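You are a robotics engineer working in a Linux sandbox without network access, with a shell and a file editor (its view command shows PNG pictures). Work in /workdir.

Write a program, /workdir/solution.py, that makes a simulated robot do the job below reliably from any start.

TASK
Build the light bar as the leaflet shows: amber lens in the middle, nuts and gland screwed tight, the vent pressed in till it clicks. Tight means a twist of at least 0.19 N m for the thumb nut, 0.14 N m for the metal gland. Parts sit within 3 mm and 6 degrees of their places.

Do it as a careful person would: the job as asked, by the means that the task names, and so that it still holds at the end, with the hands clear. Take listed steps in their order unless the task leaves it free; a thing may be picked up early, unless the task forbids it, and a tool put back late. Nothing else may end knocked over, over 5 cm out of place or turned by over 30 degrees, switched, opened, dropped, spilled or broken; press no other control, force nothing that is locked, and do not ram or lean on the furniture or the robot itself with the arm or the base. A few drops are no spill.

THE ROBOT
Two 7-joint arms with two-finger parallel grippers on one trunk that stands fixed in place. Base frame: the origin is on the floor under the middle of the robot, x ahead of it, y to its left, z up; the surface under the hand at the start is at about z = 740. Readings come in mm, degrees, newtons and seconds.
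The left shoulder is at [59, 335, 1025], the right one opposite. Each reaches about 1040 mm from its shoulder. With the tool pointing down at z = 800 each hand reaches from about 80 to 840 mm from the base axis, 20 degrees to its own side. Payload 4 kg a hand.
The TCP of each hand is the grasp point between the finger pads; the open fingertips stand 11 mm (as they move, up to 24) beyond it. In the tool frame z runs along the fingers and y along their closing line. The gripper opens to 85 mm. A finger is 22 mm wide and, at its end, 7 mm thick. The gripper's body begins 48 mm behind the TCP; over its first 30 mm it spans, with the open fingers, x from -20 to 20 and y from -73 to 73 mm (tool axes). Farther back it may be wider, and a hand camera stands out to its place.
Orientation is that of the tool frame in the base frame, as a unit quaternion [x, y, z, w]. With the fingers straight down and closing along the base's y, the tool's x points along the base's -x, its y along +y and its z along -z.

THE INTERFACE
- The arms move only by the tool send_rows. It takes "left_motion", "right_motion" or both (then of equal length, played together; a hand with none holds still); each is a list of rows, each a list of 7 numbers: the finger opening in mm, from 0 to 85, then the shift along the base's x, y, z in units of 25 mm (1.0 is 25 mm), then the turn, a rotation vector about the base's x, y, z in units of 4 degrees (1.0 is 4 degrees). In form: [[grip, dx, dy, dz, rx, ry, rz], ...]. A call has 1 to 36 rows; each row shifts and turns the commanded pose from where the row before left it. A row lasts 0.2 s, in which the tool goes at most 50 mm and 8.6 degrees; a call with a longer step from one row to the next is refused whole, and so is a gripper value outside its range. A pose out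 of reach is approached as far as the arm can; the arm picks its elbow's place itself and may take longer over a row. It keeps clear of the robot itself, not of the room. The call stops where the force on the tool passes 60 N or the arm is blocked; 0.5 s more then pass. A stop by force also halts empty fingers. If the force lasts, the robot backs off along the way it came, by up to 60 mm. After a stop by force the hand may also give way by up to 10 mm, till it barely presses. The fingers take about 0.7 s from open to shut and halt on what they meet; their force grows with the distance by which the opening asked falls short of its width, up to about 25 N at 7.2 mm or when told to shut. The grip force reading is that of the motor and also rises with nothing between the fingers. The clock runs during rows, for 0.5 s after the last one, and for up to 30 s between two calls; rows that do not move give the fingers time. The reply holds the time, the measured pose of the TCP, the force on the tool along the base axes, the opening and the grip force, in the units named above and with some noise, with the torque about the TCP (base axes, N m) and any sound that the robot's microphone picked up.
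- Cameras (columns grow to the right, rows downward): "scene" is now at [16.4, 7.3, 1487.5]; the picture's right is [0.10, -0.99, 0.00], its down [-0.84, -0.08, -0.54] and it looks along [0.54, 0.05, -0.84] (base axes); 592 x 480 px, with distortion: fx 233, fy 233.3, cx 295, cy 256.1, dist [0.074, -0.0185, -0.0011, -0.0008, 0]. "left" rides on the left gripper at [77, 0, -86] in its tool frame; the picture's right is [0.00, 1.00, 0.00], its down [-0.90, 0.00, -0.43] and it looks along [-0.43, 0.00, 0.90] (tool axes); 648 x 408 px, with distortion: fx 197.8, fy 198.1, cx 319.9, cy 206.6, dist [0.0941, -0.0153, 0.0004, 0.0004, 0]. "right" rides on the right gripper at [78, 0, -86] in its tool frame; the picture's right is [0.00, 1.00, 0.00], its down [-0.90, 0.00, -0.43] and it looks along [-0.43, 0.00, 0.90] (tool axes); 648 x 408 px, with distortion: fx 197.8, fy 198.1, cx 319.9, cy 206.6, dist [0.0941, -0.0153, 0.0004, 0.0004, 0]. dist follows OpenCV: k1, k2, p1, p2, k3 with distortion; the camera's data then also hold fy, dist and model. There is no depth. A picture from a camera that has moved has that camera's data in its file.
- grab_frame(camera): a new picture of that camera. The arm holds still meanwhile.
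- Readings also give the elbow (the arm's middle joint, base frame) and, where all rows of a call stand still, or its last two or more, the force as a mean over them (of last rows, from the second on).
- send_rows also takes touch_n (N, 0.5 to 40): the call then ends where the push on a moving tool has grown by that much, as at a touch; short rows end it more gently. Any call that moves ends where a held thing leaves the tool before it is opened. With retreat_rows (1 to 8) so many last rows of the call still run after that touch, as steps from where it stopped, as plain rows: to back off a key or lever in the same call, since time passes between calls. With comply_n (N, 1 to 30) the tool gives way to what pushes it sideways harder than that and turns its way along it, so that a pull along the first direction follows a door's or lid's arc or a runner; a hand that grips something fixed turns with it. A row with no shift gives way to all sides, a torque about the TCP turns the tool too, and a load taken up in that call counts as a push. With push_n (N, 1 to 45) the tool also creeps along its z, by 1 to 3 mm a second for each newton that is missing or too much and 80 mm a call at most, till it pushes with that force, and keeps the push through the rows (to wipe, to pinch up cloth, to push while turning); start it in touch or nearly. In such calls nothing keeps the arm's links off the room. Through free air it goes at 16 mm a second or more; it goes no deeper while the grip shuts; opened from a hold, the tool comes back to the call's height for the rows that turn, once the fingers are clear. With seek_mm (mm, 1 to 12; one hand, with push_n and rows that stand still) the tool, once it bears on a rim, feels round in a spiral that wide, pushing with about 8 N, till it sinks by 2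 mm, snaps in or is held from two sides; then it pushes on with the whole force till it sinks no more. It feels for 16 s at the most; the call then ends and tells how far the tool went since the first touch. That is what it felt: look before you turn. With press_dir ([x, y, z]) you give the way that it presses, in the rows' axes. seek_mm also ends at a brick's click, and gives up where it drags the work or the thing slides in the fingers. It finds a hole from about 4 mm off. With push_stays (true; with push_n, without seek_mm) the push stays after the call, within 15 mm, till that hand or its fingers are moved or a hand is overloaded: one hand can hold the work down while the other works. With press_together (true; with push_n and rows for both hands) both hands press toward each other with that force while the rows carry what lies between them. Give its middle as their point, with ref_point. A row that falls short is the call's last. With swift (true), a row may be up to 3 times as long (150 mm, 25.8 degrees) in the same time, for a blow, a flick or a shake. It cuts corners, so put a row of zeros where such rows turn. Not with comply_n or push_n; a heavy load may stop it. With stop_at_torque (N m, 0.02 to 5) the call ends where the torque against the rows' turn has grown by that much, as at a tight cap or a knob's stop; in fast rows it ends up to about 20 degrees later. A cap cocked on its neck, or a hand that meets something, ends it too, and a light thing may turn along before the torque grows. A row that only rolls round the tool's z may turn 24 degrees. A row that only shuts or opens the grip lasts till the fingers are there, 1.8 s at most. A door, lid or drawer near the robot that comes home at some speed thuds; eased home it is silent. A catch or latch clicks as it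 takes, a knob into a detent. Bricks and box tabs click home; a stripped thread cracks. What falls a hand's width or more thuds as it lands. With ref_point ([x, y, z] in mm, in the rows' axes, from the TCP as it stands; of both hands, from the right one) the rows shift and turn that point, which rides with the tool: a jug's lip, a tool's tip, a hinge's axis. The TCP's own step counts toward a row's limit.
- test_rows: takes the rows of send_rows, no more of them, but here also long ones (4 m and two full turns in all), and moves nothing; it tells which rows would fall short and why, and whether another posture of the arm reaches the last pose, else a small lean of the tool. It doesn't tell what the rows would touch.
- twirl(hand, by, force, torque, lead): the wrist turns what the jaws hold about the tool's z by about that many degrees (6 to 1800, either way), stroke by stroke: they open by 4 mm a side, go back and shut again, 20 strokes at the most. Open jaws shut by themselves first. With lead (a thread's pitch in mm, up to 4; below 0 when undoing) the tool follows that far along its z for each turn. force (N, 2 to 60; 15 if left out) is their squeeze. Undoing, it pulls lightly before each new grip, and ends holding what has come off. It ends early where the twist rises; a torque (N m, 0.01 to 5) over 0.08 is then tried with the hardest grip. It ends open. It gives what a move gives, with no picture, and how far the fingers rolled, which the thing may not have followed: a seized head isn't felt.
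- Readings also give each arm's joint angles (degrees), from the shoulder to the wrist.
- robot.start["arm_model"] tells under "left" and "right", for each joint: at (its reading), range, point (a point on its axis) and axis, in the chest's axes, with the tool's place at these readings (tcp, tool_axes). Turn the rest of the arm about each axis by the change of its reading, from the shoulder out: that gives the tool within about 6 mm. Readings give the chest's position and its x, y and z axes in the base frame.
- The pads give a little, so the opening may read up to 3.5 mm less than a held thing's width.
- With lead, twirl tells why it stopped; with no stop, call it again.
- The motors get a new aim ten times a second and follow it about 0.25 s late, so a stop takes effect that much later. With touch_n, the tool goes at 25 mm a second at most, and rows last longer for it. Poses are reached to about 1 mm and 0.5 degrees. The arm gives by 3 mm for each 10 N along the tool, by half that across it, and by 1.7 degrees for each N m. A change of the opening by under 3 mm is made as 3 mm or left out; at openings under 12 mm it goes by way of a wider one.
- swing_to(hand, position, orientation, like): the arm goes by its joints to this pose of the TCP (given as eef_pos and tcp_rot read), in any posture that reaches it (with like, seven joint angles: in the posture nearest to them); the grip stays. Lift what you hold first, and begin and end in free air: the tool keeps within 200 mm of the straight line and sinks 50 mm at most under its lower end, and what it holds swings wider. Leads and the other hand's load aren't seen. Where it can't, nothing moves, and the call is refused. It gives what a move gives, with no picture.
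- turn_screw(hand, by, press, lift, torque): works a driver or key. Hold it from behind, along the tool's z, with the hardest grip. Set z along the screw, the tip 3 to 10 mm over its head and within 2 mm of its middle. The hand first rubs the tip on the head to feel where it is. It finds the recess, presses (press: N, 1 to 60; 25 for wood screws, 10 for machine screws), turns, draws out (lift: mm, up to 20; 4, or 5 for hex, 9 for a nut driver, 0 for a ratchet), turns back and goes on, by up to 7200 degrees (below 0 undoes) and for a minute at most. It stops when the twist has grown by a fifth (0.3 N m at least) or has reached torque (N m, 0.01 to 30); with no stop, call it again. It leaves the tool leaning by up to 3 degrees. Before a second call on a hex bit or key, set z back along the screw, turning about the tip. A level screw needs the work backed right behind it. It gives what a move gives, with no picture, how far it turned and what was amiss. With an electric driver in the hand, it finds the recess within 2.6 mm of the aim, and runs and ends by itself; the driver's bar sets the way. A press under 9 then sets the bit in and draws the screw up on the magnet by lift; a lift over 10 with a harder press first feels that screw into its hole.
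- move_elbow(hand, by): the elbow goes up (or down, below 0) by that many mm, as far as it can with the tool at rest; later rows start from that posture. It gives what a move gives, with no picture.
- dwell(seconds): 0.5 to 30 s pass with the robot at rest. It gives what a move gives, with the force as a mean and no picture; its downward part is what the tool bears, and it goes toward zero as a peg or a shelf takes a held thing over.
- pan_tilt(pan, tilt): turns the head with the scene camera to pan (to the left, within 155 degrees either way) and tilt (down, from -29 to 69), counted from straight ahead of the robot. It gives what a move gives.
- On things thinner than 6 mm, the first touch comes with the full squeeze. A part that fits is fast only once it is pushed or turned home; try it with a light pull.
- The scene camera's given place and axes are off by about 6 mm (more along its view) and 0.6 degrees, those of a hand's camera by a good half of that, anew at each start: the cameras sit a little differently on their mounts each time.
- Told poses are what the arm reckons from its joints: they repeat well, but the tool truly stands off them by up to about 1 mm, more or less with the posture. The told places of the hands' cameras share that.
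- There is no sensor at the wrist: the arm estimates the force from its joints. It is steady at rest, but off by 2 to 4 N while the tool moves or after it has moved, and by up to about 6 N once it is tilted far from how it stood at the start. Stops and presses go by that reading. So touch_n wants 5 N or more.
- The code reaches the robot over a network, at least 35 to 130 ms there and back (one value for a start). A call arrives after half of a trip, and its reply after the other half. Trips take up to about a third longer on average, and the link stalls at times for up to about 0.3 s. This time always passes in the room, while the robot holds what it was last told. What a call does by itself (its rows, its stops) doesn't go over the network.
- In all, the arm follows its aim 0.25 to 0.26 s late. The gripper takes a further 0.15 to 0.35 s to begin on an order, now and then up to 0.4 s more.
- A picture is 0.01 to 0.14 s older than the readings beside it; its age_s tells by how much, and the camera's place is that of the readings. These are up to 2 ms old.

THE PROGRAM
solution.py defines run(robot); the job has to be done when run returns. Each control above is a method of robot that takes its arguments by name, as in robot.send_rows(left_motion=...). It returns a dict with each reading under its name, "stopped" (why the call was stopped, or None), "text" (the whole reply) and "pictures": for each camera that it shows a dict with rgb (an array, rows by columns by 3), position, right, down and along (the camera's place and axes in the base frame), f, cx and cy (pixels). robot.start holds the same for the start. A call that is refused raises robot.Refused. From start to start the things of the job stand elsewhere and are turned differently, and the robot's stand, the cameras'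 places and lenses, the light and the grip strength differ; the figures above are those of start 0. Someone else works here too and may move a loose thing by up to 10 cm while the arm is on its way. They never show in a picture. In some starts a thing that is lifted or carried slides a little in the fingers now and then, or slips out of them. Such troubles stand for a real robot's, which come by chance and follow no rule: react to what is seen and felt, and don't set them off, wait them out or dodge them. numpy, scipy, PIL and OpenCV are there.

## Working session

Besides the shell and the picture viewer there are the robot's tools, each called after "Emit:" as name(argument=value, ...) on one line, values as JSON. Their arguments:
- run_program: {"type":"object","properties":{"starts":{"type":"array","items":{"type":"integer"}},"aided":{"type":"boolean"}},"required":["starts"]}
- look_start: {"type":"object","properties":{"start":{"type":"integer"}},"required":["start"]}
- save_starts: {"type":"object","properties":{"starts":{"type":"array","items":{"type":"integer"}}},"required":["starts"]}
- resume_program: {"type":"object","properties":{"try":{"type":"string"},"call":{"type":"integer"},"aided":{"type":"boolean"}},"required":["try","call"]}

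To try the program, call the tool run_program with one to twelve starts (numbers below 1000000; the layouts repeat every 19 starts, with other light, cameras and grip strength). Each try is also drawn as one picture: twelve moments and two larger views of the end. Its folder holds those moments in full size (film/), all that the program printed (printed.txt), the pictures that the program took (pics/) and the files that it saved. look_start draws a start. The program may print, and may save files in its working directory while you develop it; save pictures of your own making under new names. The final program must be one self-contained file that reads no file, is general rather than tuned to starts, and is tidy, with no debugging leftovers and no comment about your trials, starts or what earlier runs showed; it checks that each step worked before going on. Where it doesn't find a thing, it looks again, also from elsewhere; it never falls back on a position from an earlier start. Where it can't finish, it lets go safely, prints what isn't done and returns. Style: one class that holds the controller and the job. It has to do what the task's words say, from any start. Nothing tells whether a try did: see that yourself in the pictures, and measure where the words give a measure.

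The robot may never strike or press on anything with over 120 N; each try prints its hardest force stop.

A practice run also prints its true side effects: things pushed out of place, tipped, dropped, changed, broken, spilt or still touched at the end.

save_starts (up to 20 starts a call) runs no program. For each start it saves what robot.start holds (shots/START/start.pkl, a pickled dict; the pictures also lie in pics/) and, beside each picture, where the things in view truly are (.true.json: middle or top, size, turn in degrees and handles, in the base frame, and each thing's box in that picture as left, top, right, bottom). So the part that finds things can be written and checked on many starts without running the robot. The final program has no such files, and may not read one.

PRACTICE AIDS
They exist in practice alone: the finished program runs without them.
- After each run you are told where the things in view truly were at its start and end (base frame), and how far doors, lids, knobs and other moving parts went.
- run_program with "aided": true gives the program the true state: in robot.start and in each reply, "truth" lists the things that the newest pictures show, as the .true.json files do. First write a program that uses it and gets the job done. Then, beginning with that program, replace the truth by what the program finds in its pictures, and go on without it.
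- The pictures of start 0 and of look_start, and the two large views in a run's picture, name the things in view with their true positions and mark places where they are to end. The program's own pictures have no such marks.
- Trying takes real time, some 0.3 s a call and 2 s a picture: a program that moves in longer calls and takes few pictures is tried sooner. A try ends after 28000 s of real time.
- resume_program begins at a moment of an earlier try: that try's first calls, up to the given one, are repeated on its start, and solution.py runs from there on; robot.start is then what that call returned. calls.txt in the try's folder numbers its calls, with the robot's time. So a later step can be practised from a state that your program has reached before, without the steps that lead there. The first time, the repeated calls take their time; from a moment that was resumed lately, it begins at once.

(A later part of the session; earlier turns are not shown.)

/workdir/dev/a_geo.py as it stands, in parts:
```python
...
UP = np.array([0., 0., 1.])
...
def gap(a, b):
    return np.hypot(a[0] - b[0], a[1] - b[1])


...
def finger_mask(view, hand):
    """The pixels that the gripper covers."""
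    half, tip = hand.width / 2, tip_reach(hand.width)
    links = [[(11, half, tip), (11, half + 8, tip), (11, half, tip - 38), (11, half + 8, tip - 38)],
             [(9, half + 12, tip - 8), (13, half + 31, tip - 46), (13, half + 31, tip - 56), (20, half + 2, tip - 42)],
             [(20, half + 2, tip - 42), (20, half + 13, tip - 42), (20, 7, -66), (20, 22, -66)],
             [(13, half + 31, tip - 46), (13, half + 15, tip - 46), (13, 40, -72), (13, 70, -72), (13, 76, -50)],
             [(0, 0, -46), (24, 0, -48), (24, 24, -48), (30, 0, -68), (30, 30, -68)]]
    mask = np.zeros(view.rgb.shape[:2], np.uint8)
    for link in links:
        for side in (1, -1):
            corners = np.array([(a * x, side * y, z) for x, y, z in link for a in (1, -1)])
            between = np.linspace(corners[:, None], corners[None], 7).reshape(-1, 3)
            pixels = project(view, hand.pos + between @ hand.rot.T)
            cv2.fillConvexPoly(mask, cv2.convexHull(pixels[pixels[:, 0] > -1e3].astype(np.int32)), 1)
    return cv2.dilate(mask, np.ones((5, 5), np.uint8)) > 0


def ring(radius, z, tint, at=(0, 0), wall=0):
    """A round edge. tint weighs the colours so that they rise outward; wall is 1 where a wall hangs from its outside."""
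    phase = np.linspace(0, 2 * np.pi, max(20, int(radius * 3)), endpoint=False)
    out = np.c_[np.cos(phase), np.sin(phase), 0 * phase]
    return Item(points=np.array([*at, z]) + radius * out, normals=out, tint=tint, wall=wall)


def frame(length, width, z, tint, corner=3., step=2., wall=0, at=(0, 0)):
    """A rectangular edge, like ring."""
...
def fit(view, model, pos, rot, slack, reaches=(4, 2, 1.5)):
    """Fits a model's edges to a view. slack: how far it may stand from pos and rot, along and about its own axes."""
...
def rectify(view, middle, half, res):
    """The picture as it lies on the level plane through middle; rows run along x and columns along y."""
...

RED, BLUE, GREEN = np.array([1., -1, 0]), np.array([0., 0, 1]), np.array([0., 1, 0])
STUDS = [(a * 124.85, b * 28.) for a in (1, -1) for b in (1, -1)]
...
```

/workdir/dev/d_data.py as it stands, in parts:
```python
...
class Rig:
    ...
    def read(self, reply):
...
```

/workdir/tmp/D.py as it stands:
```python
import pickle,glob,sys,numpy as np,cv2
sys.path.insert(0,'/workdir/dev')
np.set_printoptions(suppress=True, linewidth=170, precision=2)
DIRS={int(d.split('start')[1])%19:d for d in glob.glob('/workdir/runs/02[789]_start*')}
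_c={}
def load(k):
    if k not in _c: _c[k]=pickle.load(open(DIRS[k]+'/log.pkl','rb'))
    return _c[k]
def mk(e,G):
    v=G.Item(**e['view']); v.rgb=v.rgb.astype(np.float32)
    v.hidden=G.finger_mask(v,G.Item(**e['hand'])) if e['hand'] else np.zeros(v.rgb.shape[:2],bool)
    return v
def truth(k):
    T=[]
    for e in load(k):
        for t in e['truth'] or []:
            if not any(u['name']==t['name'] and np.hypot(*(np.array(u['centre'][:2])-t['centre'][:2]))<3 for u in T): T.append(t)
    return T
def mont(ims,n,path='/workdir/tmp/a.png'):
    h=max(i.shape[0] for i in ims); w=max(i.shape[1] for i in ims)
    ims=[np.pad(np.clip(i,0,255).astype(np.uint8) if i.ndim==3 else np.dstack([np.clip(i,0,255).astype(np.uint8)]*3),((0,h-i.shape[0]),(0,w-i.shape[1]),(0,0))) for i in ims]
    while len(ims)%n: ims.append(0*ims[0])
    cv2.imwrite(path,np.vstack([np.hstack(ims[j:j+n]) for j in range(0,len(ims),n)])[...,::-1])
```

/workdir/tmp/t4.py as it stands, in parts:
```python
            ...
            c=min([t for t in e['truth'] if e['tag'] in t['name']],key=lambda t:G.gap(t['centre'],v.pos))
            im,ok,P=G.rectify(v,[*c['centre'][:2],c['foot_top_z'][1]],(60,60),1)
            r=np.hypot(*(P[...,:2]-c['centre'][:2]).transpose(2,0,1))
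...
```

View /workdir/tmp/a.png

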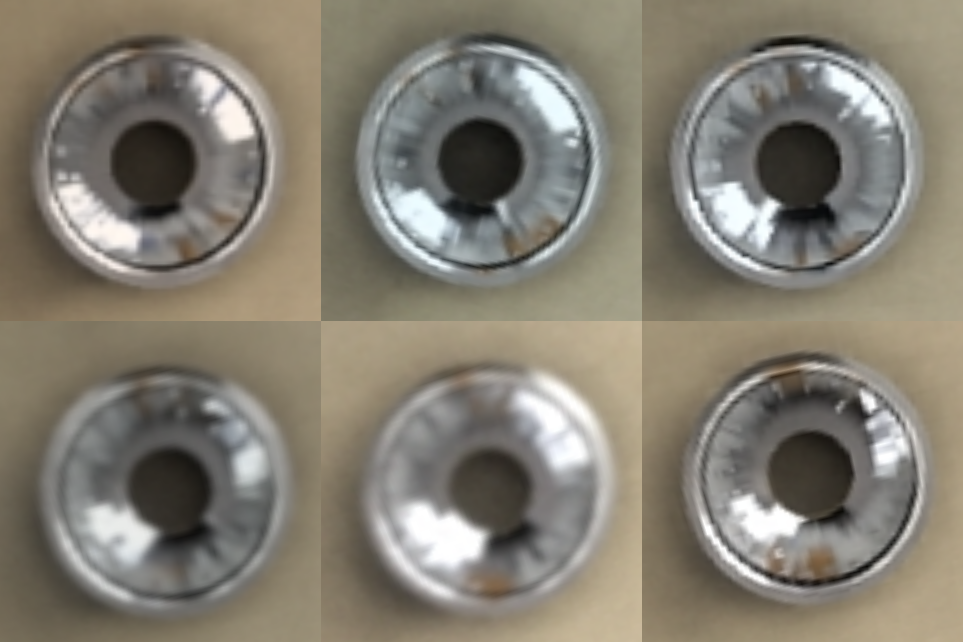

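```bash
cd /workdir/tmp && cat > t5.py <<'E'
from D import *
import a_geo as G
TAN=np.array([170.,157,131])
def tones(im):
    q=np.log((im+5)/(TAN+5))
    return q.mean(-1), q[...,2]-q[...,0], q[...,1]-(q[...,0]+q[...,2])/2
def balance(v):
    im,ok,P=G.rectify(v,[620,0,740],(220,550),8)
    px=im[ok]; 
    t=np.median(px,0)
    for _ in range(3):
        l,b,g=tones(px*TAN/t)
        t=np.median(px[np.hypot(b,g)<np.percentile(np.hypot(b,g),40)],0)
    v.rgb=(v.rgb*TAN/t).astype(np.float32); return t
if __name__=='__main__':
    ims=[]
    for k,cam in ((17,'right'),(8,'right'),(12,'left')):
        e=[e for e in load(k) if e['tag']=='survey' and e['cam']==cam][-1]
        v=mk(e,G); print(balance(v))
        im,ok,P=G.rectify(v,[*(v.pos[:2]+[20,0]),750],(260,400),1.3)
        l,b,g=tones(cv2.GaussianBlur(im,(0,0),.8))
        ims+=[im*(.6+.4*ok[...,None]),128+l*200,128+b*350]
    mont(ims,3)
E
python3 t5.py
```

```text
[172.9  136.54 102.53]
[145.48 139.89 119.3 ]
[167.38 150.76 124.79]
```

View /workdir/tmp/a.png

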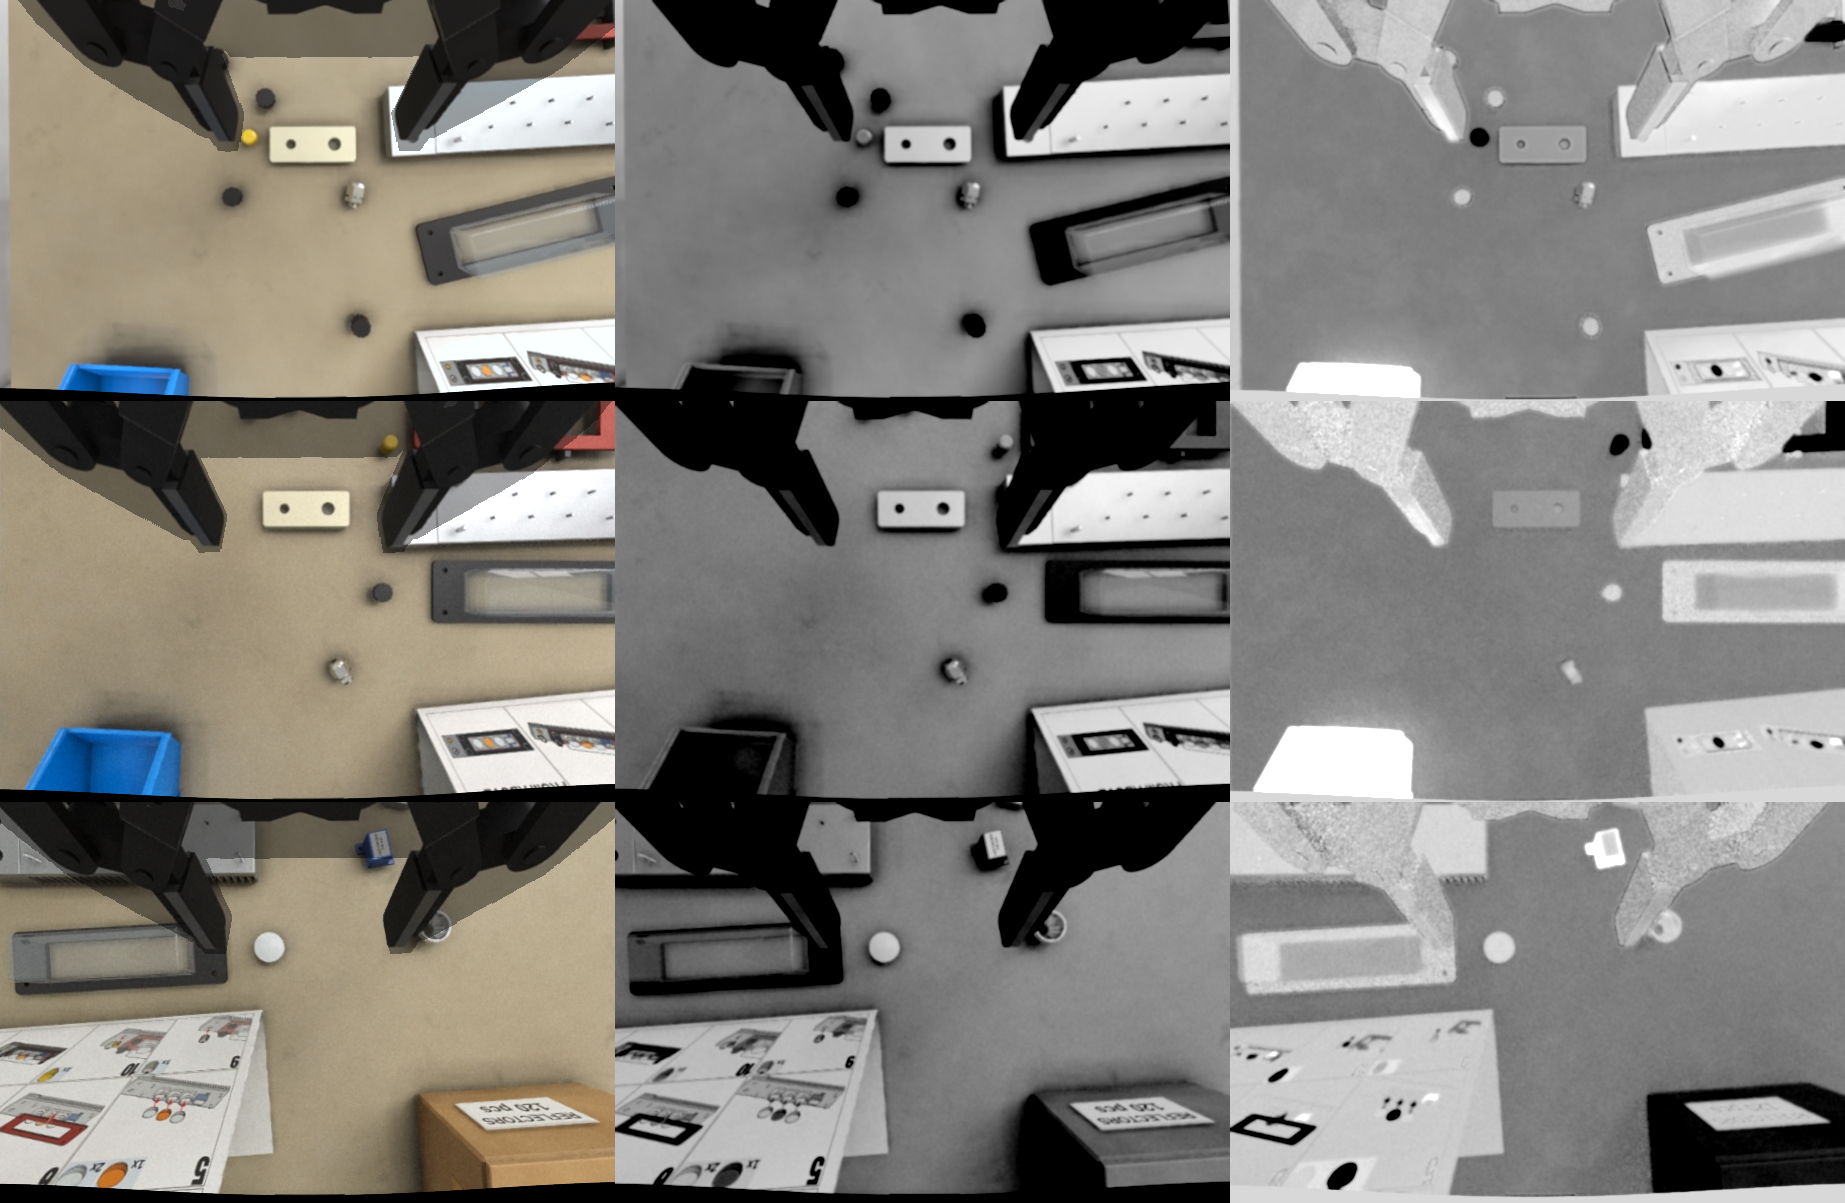

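```bash
cd /workdir && python3 - <<'E'
import re
s=open('dev/a_geo.py').read()
s=s.replace("[(9, half + 12, tip - 8), (13, half + 31, tip - 46)","[(11, half + 12, tip - 33), (13, half + 31, tip - 46)")
s=s.replace("[(0, 0, -46), (24, 0, -48), (24, 24, -48), (30, 0, -68), (30, 30, -68)]]","[(22, 0, -56), (22, 24, -56), (30, 0, -68), (30, 30, -68)]]")
i=s.index("RED, BLUE, GREEN")
open('dev/a_geo.py','w').write(s[:i].rstrip()+"\n")
E
cat > dev/b_see.py <<'E'


TAN = np.array([170., 157., 131.])
RED, BLUE, WARM, LIGHT = np.array([[1., -1, 0], [0, 0, 1], [1, 0, -1], [.6, .6, .6]])
STUDS = [(a * 124.85, b * 28.) for a in (1, -1) for b in (1, -1)]
GLAND_HOLE, VENT_HOLE = (146.7, 20.1), (146.7, -21.9)


def tones(image):
    """Brightness, blueness and greenness against the table's colour."""
    r, g, b = np.moveaxis(np.log((image + 5) / (TAN + 5)), -1, 0)
    return (r + g + b) / 3, b - r, g - (r + b) / 2


def balance(view, level):
    """Takes the camera's cast and exposure out of a picture, by the table in it."""
    image, valid, _ = rectify(view, (620, 0, level), (220, 550), 8)
    pixels = image[valid]
    table = np.median(pixels, 0)
    for _ in range(3):
        cast = np.hypot(*tones(pixels * TAN / table)[1:])
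        table = np.median(pixels[cast <= np.percentile(cast, 40)], 0)
    view.rgb = (view.rgb * TAN / table).astype(np.float32)


def classes(image):
    light, blue, green = tones(image)
    grey, dark = (blue > .12) & (blue < .5), (light < -.5) & (blue > .05) & (blue < .5)
    white, warm = grey & (light > .12), blue < -.55
    table = (np.abs(blue) < .11) & (light + 2 * blue < .33) & (light > -.6)
    return dict(table=table, grey=grey, dark=dark, white=white, metal=grey & ~dark, shaded=grey & ~white,
                blue=blue > .55, warm=warm & (green > .1), yellow=warm & (green > .3 - blue / 12),
                amber=(blue < -.9) & (green > .1) & (green < .3 - blue / 12), red=(blue < -.3) & (green < -.1))


# size: length, width and height of the face that is looked for; period: its symmetry in degrees, 0 if round;
# bands: (colour, from, to, least share, most share), in mm outward from the outline; edges: the model to fit.
KINDS = dict(
    base=Item(size=(345.6, 85.2, 23.5), period=360,
              bands=[('metal', -50, -4, .85, 1), ('metal', 8, 24, 0, .4)],
              edges=[frame(345.6, 85.2, 23.5, WARM, 3, 5, 1), ring(7.85, 23.5, LIGHT, GLAND_HOLE),
                     ring(5.55, 23.5, LIGHT, VENT_HOLE)]),
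    gasket=Item(size=(281.7, 84., 4.), period=180,
                bands=[('red', -15, -2, .6, 1), ('red', 5, 20, 0, .2)],
                edges=[frame(281.7, 84., 4, -RED, 8, 4, 1), frame(193.2, 49.4, 4, RED, 3, 4, -1)]
                + [ring(3.05, 4, RED, at) for at in STUDS]),
    hood=Item(size=(281.7, 84., 5.), period=180,
              bands=[('shaded', -13, -2, .75, 1), ('dark', -13, -2, .3, 1), ('table', 5, 20, .35, 1)],
              edges=[frame(281.7, 84., 5, LIGHT, 8, 4, 1)] + [ring(3.1, 5, -LIGHT, at) for at in STUDS]),
    driver=Item(size=(35.6, 26.6, 22.), period=180,
                bands=[('white', -14, -4, .6, 1), ('blue', -2, 3, .25, 1), ('table', 9, 18, .3, 1)],
                edges=[frame(31.3, 20.3, 22.4, (-1, 0, 0), 2, 1.5), frame(35.6, 26.6, 22, WARM, 3, 2, 1)]),
    module=Item(size=(38.1, 38.1, 9.2), period=180,
                bands=[('warm', -20, -14, .4, 1), ('white', -7, -1, .6, 1), ('table', 4, 12, .35, 1)],
                edges=[frame(38.1, 38.1, 9.2, -BLUE, 4, 2, 1), ring(9.9, 9.2, BLUE), ring(1.9, 9.2, BLUE, (14, 14)),
                       ring(1.9, 9.2, BLUE, (-14, -14))]),
    cup=Item(size=(38., 38., 24.8), period=0,
             bands=[('metal', -11, -1, .55, 1), ('white', -19, -2, 0, .65), ('grey', 5, 13, 0, .5), ('table', 4, 12, .35, 1)],
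             edges=[ring(7.4, 1.5, LIGHT), ring(17., 24.8, LIGHT), ring(19., 24., WARM)]),
    flood=Item(size=(38., 38., 14.3), period=0,
               bands=[('white', -19, -3, .92, 1), ('white', 5, 13, 0, .35), ('table', 4, 12, .35, 1)],
               edges=[ring(19., 14.3, -BLUE, wall=1)]),
    amber=Item(size=(38., 38., 14.3), period=0,
               bands=[('amber', -19, -2, .7, 1), ('warm', 5, 13, 0, .3), ('table', 4, 12, .35, 1)],
               edges=[ring(19., 14.3, -WARM, wall=1)]),
    nut=Item(size=(24., 24., 18.8), period=0,
             bands=[('dark', -12, -2, .85, 1), ('dark', 5, 13, 0, .35), ('table', 4, 12, .35, 1)],
             edges=[ring(12., 18.8, LIGHT, wall=1)]),
    vent=Item(size=(18., 18., 20.), period=0,
              bands=[('yellow', -9, -2, .7, 1), ('warm', 5, 12, 0, .3), ('table', 3, 10, .35, 1)],
              edges=[ring(9., 20., -WARM, wall=1)]),
    gland=Item(size=(28., 28., 18.), period=0,
               bands=[('metal', -14, -5, .4, 1), ('white', -14, -3, 0, .75), ('grey', 5, 13, 0, .2), ('table', 6, 14, .6, 1)],
               edges=[]))


def outside(kind, x, y):
    """How far points of a thing's own frame lie outside its outline."""
    length, width, _ = KINDS[kind].size
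    return np.maximum(abs(x) - length / 2, abs(y) - width / 2) if KINDS[kind].period else np.hypot(x, y) - length / 2


def scan(view, kind, middle, half):
    """The places round middle, on its level, whose colours match a kind of thing; the best first."""
    spec = KINDS[kind]
    res = 4. if spec.size[0] > 100 else 2. if half > 150 else 1.
    image, valid, points = rectify(view, middle + UP * spec.size[2], (half, half), res)
    masks = classes(image)
    reach = int((np.hypot(*spec.size[:2]) / 2 + 25) / res)
    x, y = np.mgrid[-reach:reach + 1, -reach:reach + 1] * res
    best, best_yaw = np.zeros(valid.shape), np.zeros(valid.shape)
    for yaw in np.arange(0, 180, 3 if res > 2 else 15) if spec.period else [0.]:
        c, s = np.cos(np.radians(yaw)), np.sin(np.radians(yaw))
        distance, score = outside(kind, c * x + s * y, c * y - s * x), np.ones(valid.shape)
        for colour, start, end, least, most in spec.bands:
            band = np.float32((distance >= start) & (distance <= end))
            seen, hit = (cv2.filter2D(np.float32(mask), -1, band / band.sum(), borderType=cv2.BORDER_CONSTANT)
                         for mask in (valid, valid & masks[colour]))
            share = hit / np.maximum(seen, .01)
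            passes = (seen > (.55 if start > 0 or res > 2 else .85)) & (share > least - .01) & (share < most + .01)
            score *= passes * (1 + (share if least else 1 - share / 2))
        best_yaw[score > best] = yaw
        best = np.maximum(best, score)
    finds = []
    while best.max() > 0:
        peak = np.unravel_index(best.argmax(), best.shape)
        near = np.linalg.norm(points - points[peak], axis=2) < spec.size[0] * .7
        top = near & (best > best[peak] * .98)
        finds.append(Item(kind=kind, pos=points[top].mean(0) - UP * spec.size[2], yaw=best_yaw[peak], score=best[peak]))
        best[near] = 0
    return finds
E
cat > tmp/t6.py <<'E'
from D import *
import time,types
G=types.ModuleType('G'); exec(open('../dev/a_geo.py').read()+open('../dev/b_see.py').read(),G.__dict__)
if __name__=='__main__':
  import collections
  st=collections.defaultdict(list); crops=collections.defaultdict(list)
  kinds=sys.argv[1].split(',')
  for k in range(19):
    for i,e in enumerate(load(k)):
        if not(e['tag']=='survey' and e['view']['pos'][0]>500): continue
        v=mk(e,G); G.balance(v,740); T=load(k)[0]['truth']
        for kind in kinds:
            t0=time.time()
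            F=G.scan(v,kind,np.r_[v.pos[:2],752 if kind=='gasket' else 740],450)
            for f in F:
                d=[(G.gap(f.pos,t['centre']),t) for t in T if kind in t['name']]
                d=min(d,key=lambda a:a[0]) if d else (99,None)
                if d[0]<15: st[kind].append(d[0])
                else:
                    im=G.rectify(v,f.pos+[0,0,15],(45,45),1)[0]; cv2.putText(im,f'{k}.{i}{kind[:2]}',(0,10),0,.4,(0,255,0),1);cv2.putText(im,'%.1f'%f.score,(0,88),0,.4,(0,255,0),1); crops[kind].append(im)
            for t in T:
                if kind in t['name'] and not any(G.gap(f.pos,t['centre'])<15 for f in F):
                    im,ok,_=G.rectify(v,np.array([*t['centre'][:2],t['foot_top_z'][1]]),(45,45),1)
                    if ok[20:70,20:70].mean()>.97 and G.gap(v.pos,t['centre'])<330: cv2.putText(im,f'{k}.{i}{kind[:2]}',(0,10),0,.4,(255,0,0),1); crops[kind].append(im)
  for kind in kinds: print(kind,len(st[kind]),np.percentile(st[kind] or [0],[50,90,100]),len(crops[kind]))
  mont(sum(crops.values(),[])[:200],20)
E
cd tmp && time python3 t6.py driver,module,cup,flood,amber,nut
```

```text
driver 25 [2.28 5.97 9.72] 0
module 36 [2.56 4.5  6.53] 28
cup 84 [ 1.95  3.82 12.2 ] 929
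flood 58 [1.85 3.95 5.18] 82
amber 14 [1.96 3.5  5.98] 11
nut 68 [ 3.66  6.69 11.02] 295
real	3m14.629s
user	3m9.048s
sys	0m6.868s
```

View /workdir/tmp/a.png

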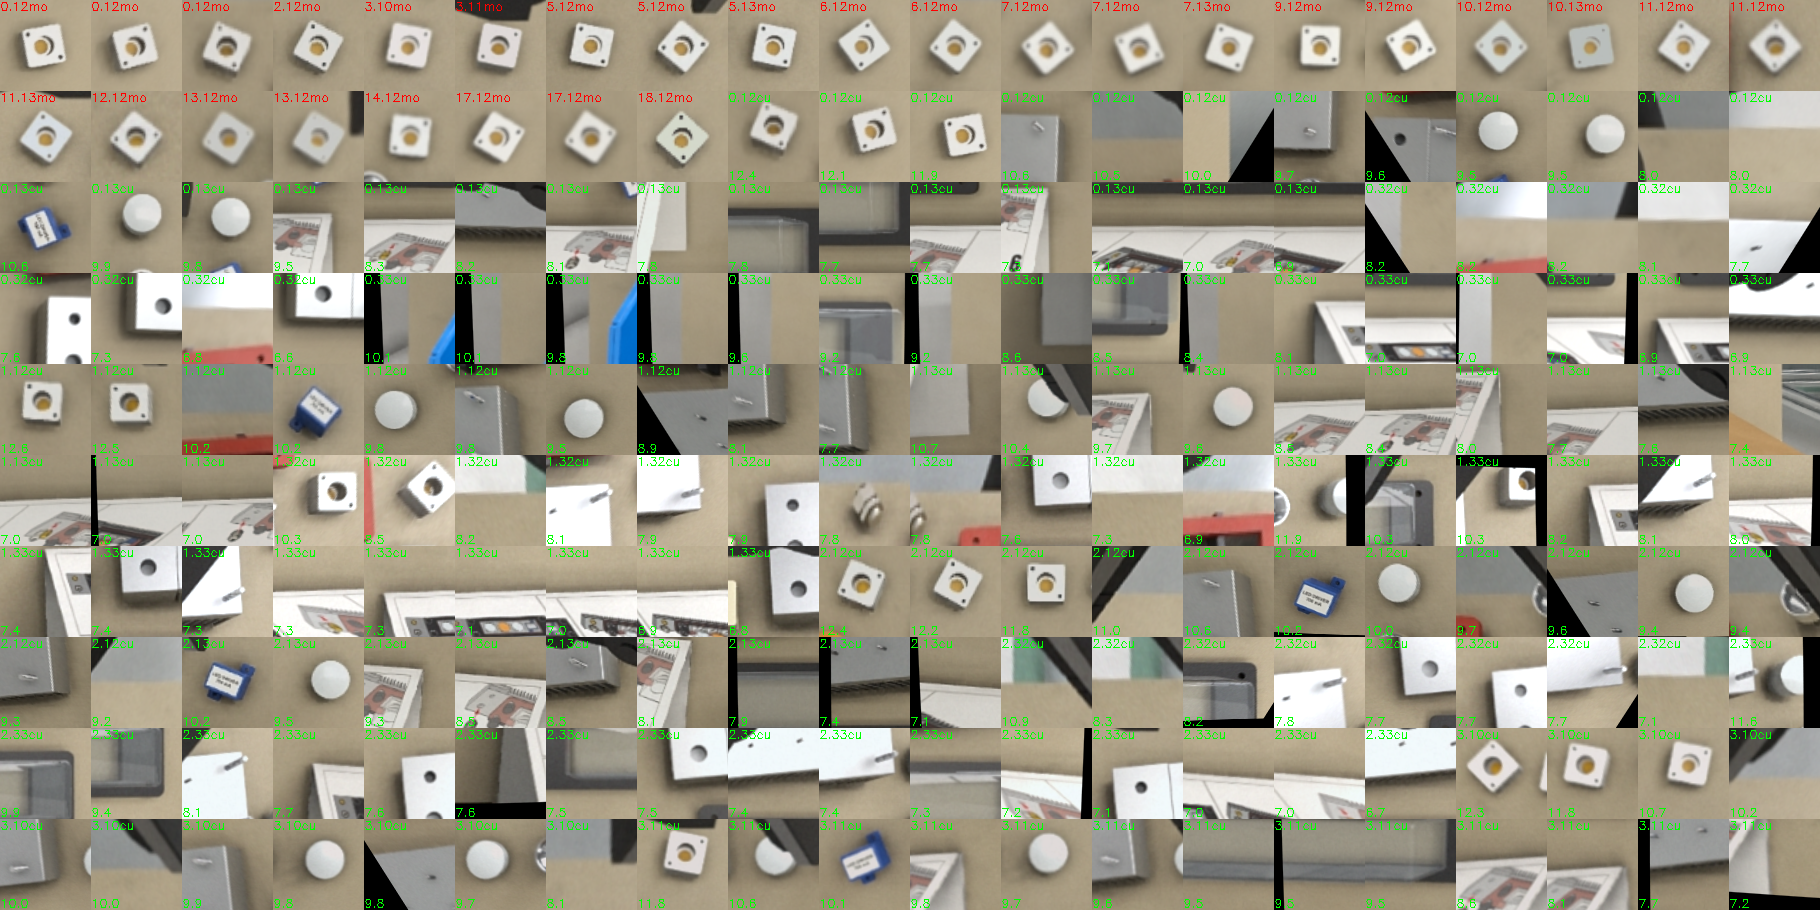

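```bash
cd /workdir/tmp && cat > t7.py <<'E'
from t6 import *
import collections
st=collections.defaultdict(list)
for k in range(19):
    for i,e in enumerate(load(k)):
        if e['tag'] in ('scene','cal'): continue
        v=mk(e,G); G.balance(v,740); T=load(k)[0]['truth']
        for t in T:
            kind=[n for n in ('driver','module','cup','flood','amber','nut') if n in t['name']]
            if not kind or G.gap(v.pos,t['centre'])>(v.pos[2]-740)*1.0: continue
            kind=kind[0]; S=G.KINDS[kind].size
            im,ok,P=G.rectify(v,np.array([*t['centre'][:2],740+S[2]]),(40,40),2.)
            if not ok[5:-5,5:-5].all(): continue
            r=np.linalg.norm((P-P[20,20]),axis=2); M=G.classes(im); R=S[0]/2
            l=G.tones(im)[0]; M['busy']=(cv2.dilate(l,np.ones((3,3)))-cv2.erode(l,np.ones((3,3))))>.25
            st[kind].append([[M[c][m].mean() for c in M] for m in (r<R-9,r<R-2,(r>R+5)&(r<R+13))])
for kind,a in st.items():
    a=np.array(a); print(kind,len(a))
    for j in range(3):
        print('  ',' '.join(f"{c}:{lo:.2f}/{md:.2f}/{hi:.2f}" for c,lo,md,hi in zip(M,*np.percentile(a[:,j],[2,50,98],axis=0)) if hi>.03))
E
python3 t7.py
```

```text
cup 179
   table:0.00/0.00/0.07 grey:0.52/0.74/1.00 dark:0.00/0.17/0.55 white:0.00/0.10/0.53 metal:0.17/0.68/1.00 shaded:0.33/0.57/1.00 busy:0.39/0.86/0.99
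   table:0.00/0.01/0.06 grey:0.78/0.86/1.00 dark:0.02/0.18/0.41 white:0.05/0.14/0.39 metal:0.49/0.73/0.97 shaded:0.51/0.71/0.88 busy:0.64/0.90/0.98
   table:0.50/0.97/1.00 grey:0.00/0.00/0.38 dark:0.00/0.00/0.03 metal:0.00/0.00/0.29 shaded:0.00/0.00/0.38 busy:0.00/0.07/0.34
nut 108
   grey:1.00/1.00/1.00 dark:0.00/1.00/1.00 metal:0.00/0.00/1.00 shaded:1.00/1.00/1.00
   table:0.00/0.00/0.07 grey:0.81/1.00/1.00 dark:0.00/1.00/1.00 metal:0.00/0.00/1.00 shaded:0.81/1.00/1.00 busy:0.04/0.14/0.32
   table:0.53/0.98/1.00 grey:0.00/0.00/0.31 dark:0.00/0.00/0.07 white:0.00/0.00/0.28 metal:0.00/0.00/0.31 shaded:0.00/0.00/0.04 busy:0.01/0.17/0.28
module 195
   table:0.04/0.12/0.27 grey:0.28/0.41/0.54 dark:0.00/0.02/0.17 white:0.05/0.16/0.37 metal:0.27/0.38/0.53 shaded:0.04/0.23/0.41 warm:0.00/0.27/0.42 yellow:0.00/0.00/0.19 amber:0.00/0.05/0.28 busy:0.69/0.84/0.94
   table:0.01/0.05/0.11 grey:0.71/0.78/0.82 dark:0.00/0.01/0.06 white:0.62/0.67/0.77 metal:0.70/0.77/0.82 shaded:0.01/0.09/0.16 warm:0.00/0.10/0.15 yellow:0.00/0.00/0.07 amber:0.00/0.02/0.10 busy:0.36/0.52/0.58
   table:0.83/0.92/0.96 grey:0.03/0.05/0.16 dark:0.00/0.00/0.06 white:0.02/0.03/0.07 metal:0.03/0.05/0.16 shaded:0.00/0.02/0.11 busy:0.19/0.29/0.39
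amber 68
   table:0.00/0.01/0.40 warm:0.16/0.80/1.00 yellow:0.00/0.00/0.22 amber:0.07/0.67/1.00 busy:0.00/0.33/0.67
   table:0.00/0.05/0.19 grey:0.00/0.00/0.07 white:0.00/0.00/0.07 metal:0.00/0.00/0.07 warm:0.43/0.78/0.93 yellow:0.00/0.00/0.22 amber:0.28/0.66/0.92 busy:0.04/0.31/0.50
   table:0.80/0.95/1.00 warm:0.00/0.00/0.05 amber:0.00/0.00/0.05 busy:0.00/0.17/0.27
flood 131
   grey:1.00/1.00/1.00 white:0.99/1.00/1.00 metal:1.00/1.00/1.00
   grey:1.00/1.00/1.00 white:0.87/1.00/1.00 metal:1.00/1.00/1.00 shaded:0.00/0.00/0.13 busy:0.01/0.08/0.12
   table:0.82/0.98/1.00 grey:0.00/0.00/0.09 dark:0.00/0.00/0.04 metal:0.00/0.00/0.07 shaded:0.00/0.00/0.08 busy:0.01/0.14/0.26
driver 63
   grey:1.00/1.00/1.00 dark:0.00/0.00/0.05 white:0.59/0.75/1.00 metal:0.95/1.00/1.00 shaded:0.00/0.25/0.41 busy:0.02/0.84/0.96
   table:0.00/0.01/0.06 grey:0.75/0.79/0.90 dark:0.00/0.00/0.05 white:0.56/0.64/0.80 metal:0.74/0.78/0.90 shaded:0.01/0.16/0.25 blue:0.06/0.18/0.22 busy:0.33/0.80/0.91
   table:0.45/0.78/0.96 grey:0.01/0.05/0.12 dark:0.00/0.02/0.09 metal:0.00/0.02/0.10 shaded:0.01/0.05/0.12 blue:0.01/0.09/0.25 busy:0.11/0.17/0.37
```

```bash
cd /workdir && python3 - <<'E'
s=open('dev/b_see.py').read()
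i=s.index("def classes(image):")
s=s[:i]+'''def classes(image, res):
    light, blue, green = tones(image)
    grey, warm = (blue > .12) & (blue < .5), (blue < -.55) & (green > .1)
    white, dark, lemon = grey & (light > .12), grey & (light < -.5), green > .3 - blue / 12
    span = cv2.morphologyEx(light, cv2.MORPH_GRADIENT, np.ones((2 * int(2.5 / res) + 1,) * 2))
    return dict(table=(np.abs(blue) < .11) & (light + 2 * blue < .33) & (light > -.6), busy=span > .25, grey=grey,
                white=white, dark=dark, metal=grey & ~dark, shaded=grey & ~white, blue=blue > .55, warm=warm,
                yellow=warm & lemon, amber=warm & ~lemon & (blue < -.9), red=(blue < -.3) & (green < -.1))


# size: length, width and height of the face that is looked for. period: its symmetry in degrees, 0 if round.
# looks: (colour, least share, most share) in a band so many mm inside the outline. edges: the model to fit.
KINDS = dict(
    base=Item(size=(345.6, 85.2, 23.5), period=360, looks={(4, 50): [('metal', .85, 1)], (-24, -8): [('metal', 0, .4)]},
              edges=[frame(345.6, 85.2, 23.5, WARM, 3, 5, 1), ring(7.85, 23.5, LIGHT, GLAND_HOLE),
                     ring(5.55, 23.5, LIGHT, VENT_HOLE)]),
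    gasket=Item(size=(281.7, 84., 4.), period=180, looks={(2, 15): [('red', .6, 1)]},
                edges=[frame(281.7, 84., 4, -RED, 8, 4, 1), frame(193.2, 49.4, 4, RED, 3, 4, -1)]
                + [ring(3.05, 4, RED, at) for at in STUDS]),
    hood=Item(size=(281.7, 84., 5.), period=180, looks={(2, 13): [('shaded', .75, 1)], (22, 50): [('shaded', 0, .85)]},
              edges=[frame(281.7, 84., 5, LIGHT, 8, 4, 1)] + [ring(3.1, 5, -LIGHT, at) for at in STUDS]),
    driver=Item(size=(35.6, 26.6, 22.), period=180, looks={(5, 20): [('white', .45, 1)], (-3, 5): [('blue', .15, 1)]},
                edges=[frame(31.3, 20.3, 22.4, (-1, 0, 0), 2, 1.5), frame(35.6, 26.6, 22, WARM, 3, 2, 1)]),
    module=Item(size=(38.1, 38.1, 9.2), period=180, looks={(2, 20): [('white', .5, .88), ('warm', .025, .2)]},
                edges=[frame(38.1, 38.1, 9.2, -BLUE, 4, 2, 1), ring(9.9, 9.2, BLUE), ring(1.9, 9.2, BLUE, (14, 14)),
                       ring(1.9, 9.2, BLUE, (-14, -14))]),
    cup=Item(size=(38., 38., 24.8), period=0,
             looks={(2, 20): [('grey', .72, 1), ('busy', .55, 1), ('white', 0, .48), ('warm', 0, .02), ('blue', 0, .02)]},
             edges=[ring(7.4, 1.5, LIGHT), ring(17., 24.8, LIGHT), ring(19., 24., WARM)]),
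    flood=Item(size=(38., 38., 14.3), period=0, looks={(3, 20): [('white', .85, 1), ('busy', 0, .2)]},
               edges=[ring(19., 14.3, -BLUE, wall=1)]),
    amber=Item(size=(38., 38., 14.3), period=0, looks={(2, 20): [('amber', .22, 1), ('warm', .4, 1), ('grey', 0, .15)]},
               edges=[ring(19., 14.3, -WARM, wall=1)]),
    nut=Item(size=(24., 24., 18.8), period=0, looks={(2, 12): [('shaded', .85, 1)], (5, 12): [('busy', 0, .3)]},
             edges=[ring(12., 18.8, LIGHT, wall=1)]),
    vent=Item(size=(18., 18., 20.), period=0, looks={(2, 9): [('yellow', .6, 1)]}, edges=[ring(9., 20., -WARM, wall=1)]),
    gland=Item(size=(28., 28., 18.), period=0,
               looks={(3, 14): [('grey', .25, 1), ('warm', 0, .02), ('blue', 0, .02)], (6, 14): [('busy', .6, 1)]}, edges=[]))


def outside(kind, x, y):
    """How far points of a thing's own frame lie outside its outline."""
    length, width, _ = KINDS[kind].size
    return np.maximum(abs(x) - length / 2, abs(y) - width / 2) if length > 100 else np.hypot(x, y) - length / 2


def scan(view, kind, middle, half):
    """The places round middle, on its level, whose colours match a kind of thing; alone tells how free each stands."""
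    spec = KINDS[kind]
    long = spec.size[0] > 100
    res = 4. if long else 2. if half > 150 else 1.25
    image, valid, points = rectify(view, middle + UP * spec.size[2], (half, half), res)
    masks = classes(image, res)
    reach = int((np.hypot(*spec.size[:2]) / 2 + 25) / res)
    x, y = np.mgrid[-reach:reach + 1, -reach:reach + 1] * res
    best, yaws, alone = np.zeros((3, *valid.shape))
    for yaw in np.arange(0, 180, 3) if long else [0.]:
        c, s = np.cos(np.radians(yaw)), np.sin(np.radians(yaw))
        depth, score = -outside(kind, c * x + s * y, c * y - s * x), np.ones(valid.shape)
        for (start, end), colours in {**spec.looks, (-13, -5): [('table', .3, 1)]}.items():
            band = np.float32((depth >= start) & (depth <= end))
            seen, *hits = (cv2.filter2D(np.float32(mask), -1, band / band.sum(), borderType=cv2.BORDER_CONSTANT)
                           for mask in [valid] + [valid & masks[colour[0]] for colour in colours])
            score *= seen > (.6 if long or start < 0 else .9)
            for hit, (_, least, most) in zip(hits, colours):
                share = hit / np.maximum(seen, .01)
                score *= (share > least - .001) * (share < most + .001) * (1 + share * (least > 0))
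        better = score > best
        best[better], yaws[better], alone[better] = score[better], yaw, share[better]
    finds = []
    while best.max() > 0:
        peak = np.unravel_index(best.argmax(), best.shape)
        near = np.linalg.norm(points - points[peak], axis=2) < spec.size[0] * .8
        spot = points[near & (best > best[peak] * .98)].mean(0)
        finds.append(Item(kind=kind, pos=spot - UP * spec.size[2], yaw=yaws[peak], alone=alone[peak]))
        best[near] = 0
    return finds
'''
open('dev/b_see.py','w').write(s)
s=open('tmp/t6.py').read()
s=s.replace("'%.1f'%f.score","'%.2f'%f.alone").replace(",450)",",450 if kind in ('base','hood','gasket') else 300)").replace("if d[0]<15: st[kind].append(d[0])","if d[0]<15: st[kind].append((d[0],f.alone))\n                elif f.alone<float(sys.argv[2]): st[kind+'x'].append(0)").replace("np.percentile(st[kind] or [0],[50,90,100])","np.percentile(st[kind] or [0],[0,10,50,90,100],axis=0).T.ravel(),len(st[kind+'x'])").replace("<330","<290")
open('tmp/t6.py','w').write(s)
E
cd tmp && time python3 t6.py driver,module,cup,flood,amber,nut .6
```

```text
driver 25 [ 0.4   2.22  3.65  5.53 13.11  0.57  0.63  0.81  0.89  0.91] 0 0
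module 47 [0.51 0.71 1.8  3.14 6.79 0.85 0.91 0.94 0.96 1.  ] 1 18
cup 81 [0.15 0.74 1.94 3.91 8.81 0.61 0.88 0.98 1.   1.  ] 38 9
flood 56 [0.19 0.68 1.71 3.62 4.78 0.9  0.95 1.   1.   1.  ] 404 0
amber 25 [0.84 1.29 2.85 7.17 7.98 0.86 0.9  0.98 1.   1.  ] 0 0
nut 65 [0.57 1.16 2.46 4.85 6.83 0.54 0.9  0.98 1.   1.  ] 1298 37
real	0m36.411s
user	0m35.295s
sys	0m1.295s
```

View /workdir/tmp/a.png

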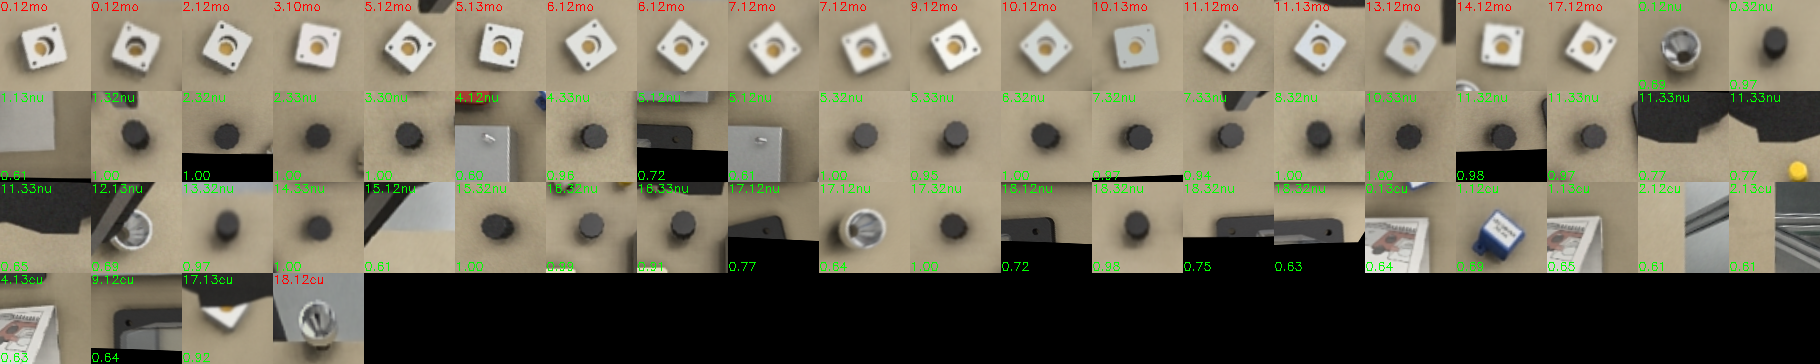

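```bash
cd /workdir && python3 - <<'E'
s=open('dev/b_see.py').read()
s=s.replace("(blue < -.55) & (green > .1)","(blue < -.3) & (green > .03)")
s=s.replace("yellow=warm & lemon,","yellow=warm & lemon & (blue < -.6),")
s=s.replace("('white', .5, .88), ('warm', .025, .2)","('white', .45, .88), ('warm', .025, .25)")
s=s.replace("('white', 0, .48), ('warm', 0, .02), ('blue', 0, .02)","('white', 0, .48), ('warm', 0, .04), ('blue', 0, .02)")
s=s.replace("looks={(3, 20): [('white', .85, 1), ('busy', 0, .2)]},","looks={(3, 20): [('white', .85, 1), ('busy', 0, .2)], (-12, -4): [('white', 0, .3)]},")
s=s.replace("looks={(2, 12): [('shaded', .85, 1)], (5, 12): [('busy', 0, .3)]},","looks={(2, 12): [('dim', .85, 1)], (5, 12): [('busy', 0, .3)], (-12, -4): [('dim', 0, .35)]},")
s=s.replace("white=white, dark=dark,","white=white, dim=grey & (light < -.25),")
s=s.replace("[('table', .3, 1)]","[('table', .2, 1)]")
open('dev/b_see.py','w').write(s)
s=open('dev/a_geo.py').read()
s=s.replace("(22, 0, -56), (22, 24, -56)","(22, 0, -52), (22, 24, -52)")
open('dev/a_geo.py','w').write(s)
E
cd tmp && time python3 t6.py driver,module,cup,flood,amber,vent,gland .7; python3 -c "
import cv2;a=cv2.imread('a.png');cv2.imwrite('b.png',a)"; python3 t6.py nut 2
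```

```text
driver 25 [ 0.4   2.22  3.65  5.99 13.11  0.57  0.63  0.81  0.89  0.91] 0 0
module 64 [ 0.23  0.64  1.57  3.17 12.34  0.87  0.92  0.94  0.95  1.  ] 22 1
cup 79 [ 0.15  0.74  2.07  4.29 13.71  0.35  0.88  0.98  1.    1.  ] 60 0
flood 55 [0.19 0.75 1.7  3.46 4.72 0.92 0.96 1.   1.   1.  ] 32 0
amber 24 [ 1.31  1.58  3.05  7.22 10.75  0.85  0.9   0.98  1.    1.  ] 0 0
vent 0 [0. 0. 0. 0. 0.] 1 19
gland 0 [0. 0. 0. 0. 0.] 1377 280
nut 62 [0.57 1.14 2.37 4.85 6.83 0.54 0.91 0.98 1.   1.  ] 243 0
real	0m40.862s
user	0m39.973s
sys	0m1.008s
Traceback (most recent call last):
  File "/workdir/tmp/t6.py", line 27, in <module>
    mont(sum(crops.values(),[])[:200],20)
    ~~~~^^^^^^^^^^^^^^^^^^^^^^^^^^^^^^^^^
  File "/workdir/tmp/D.py", line 20, in mont
    h=max(i.shape[0] for i in ims); w=max(i.shape[1] for i in ims)
ValueError: max() iterable argument is empty
```

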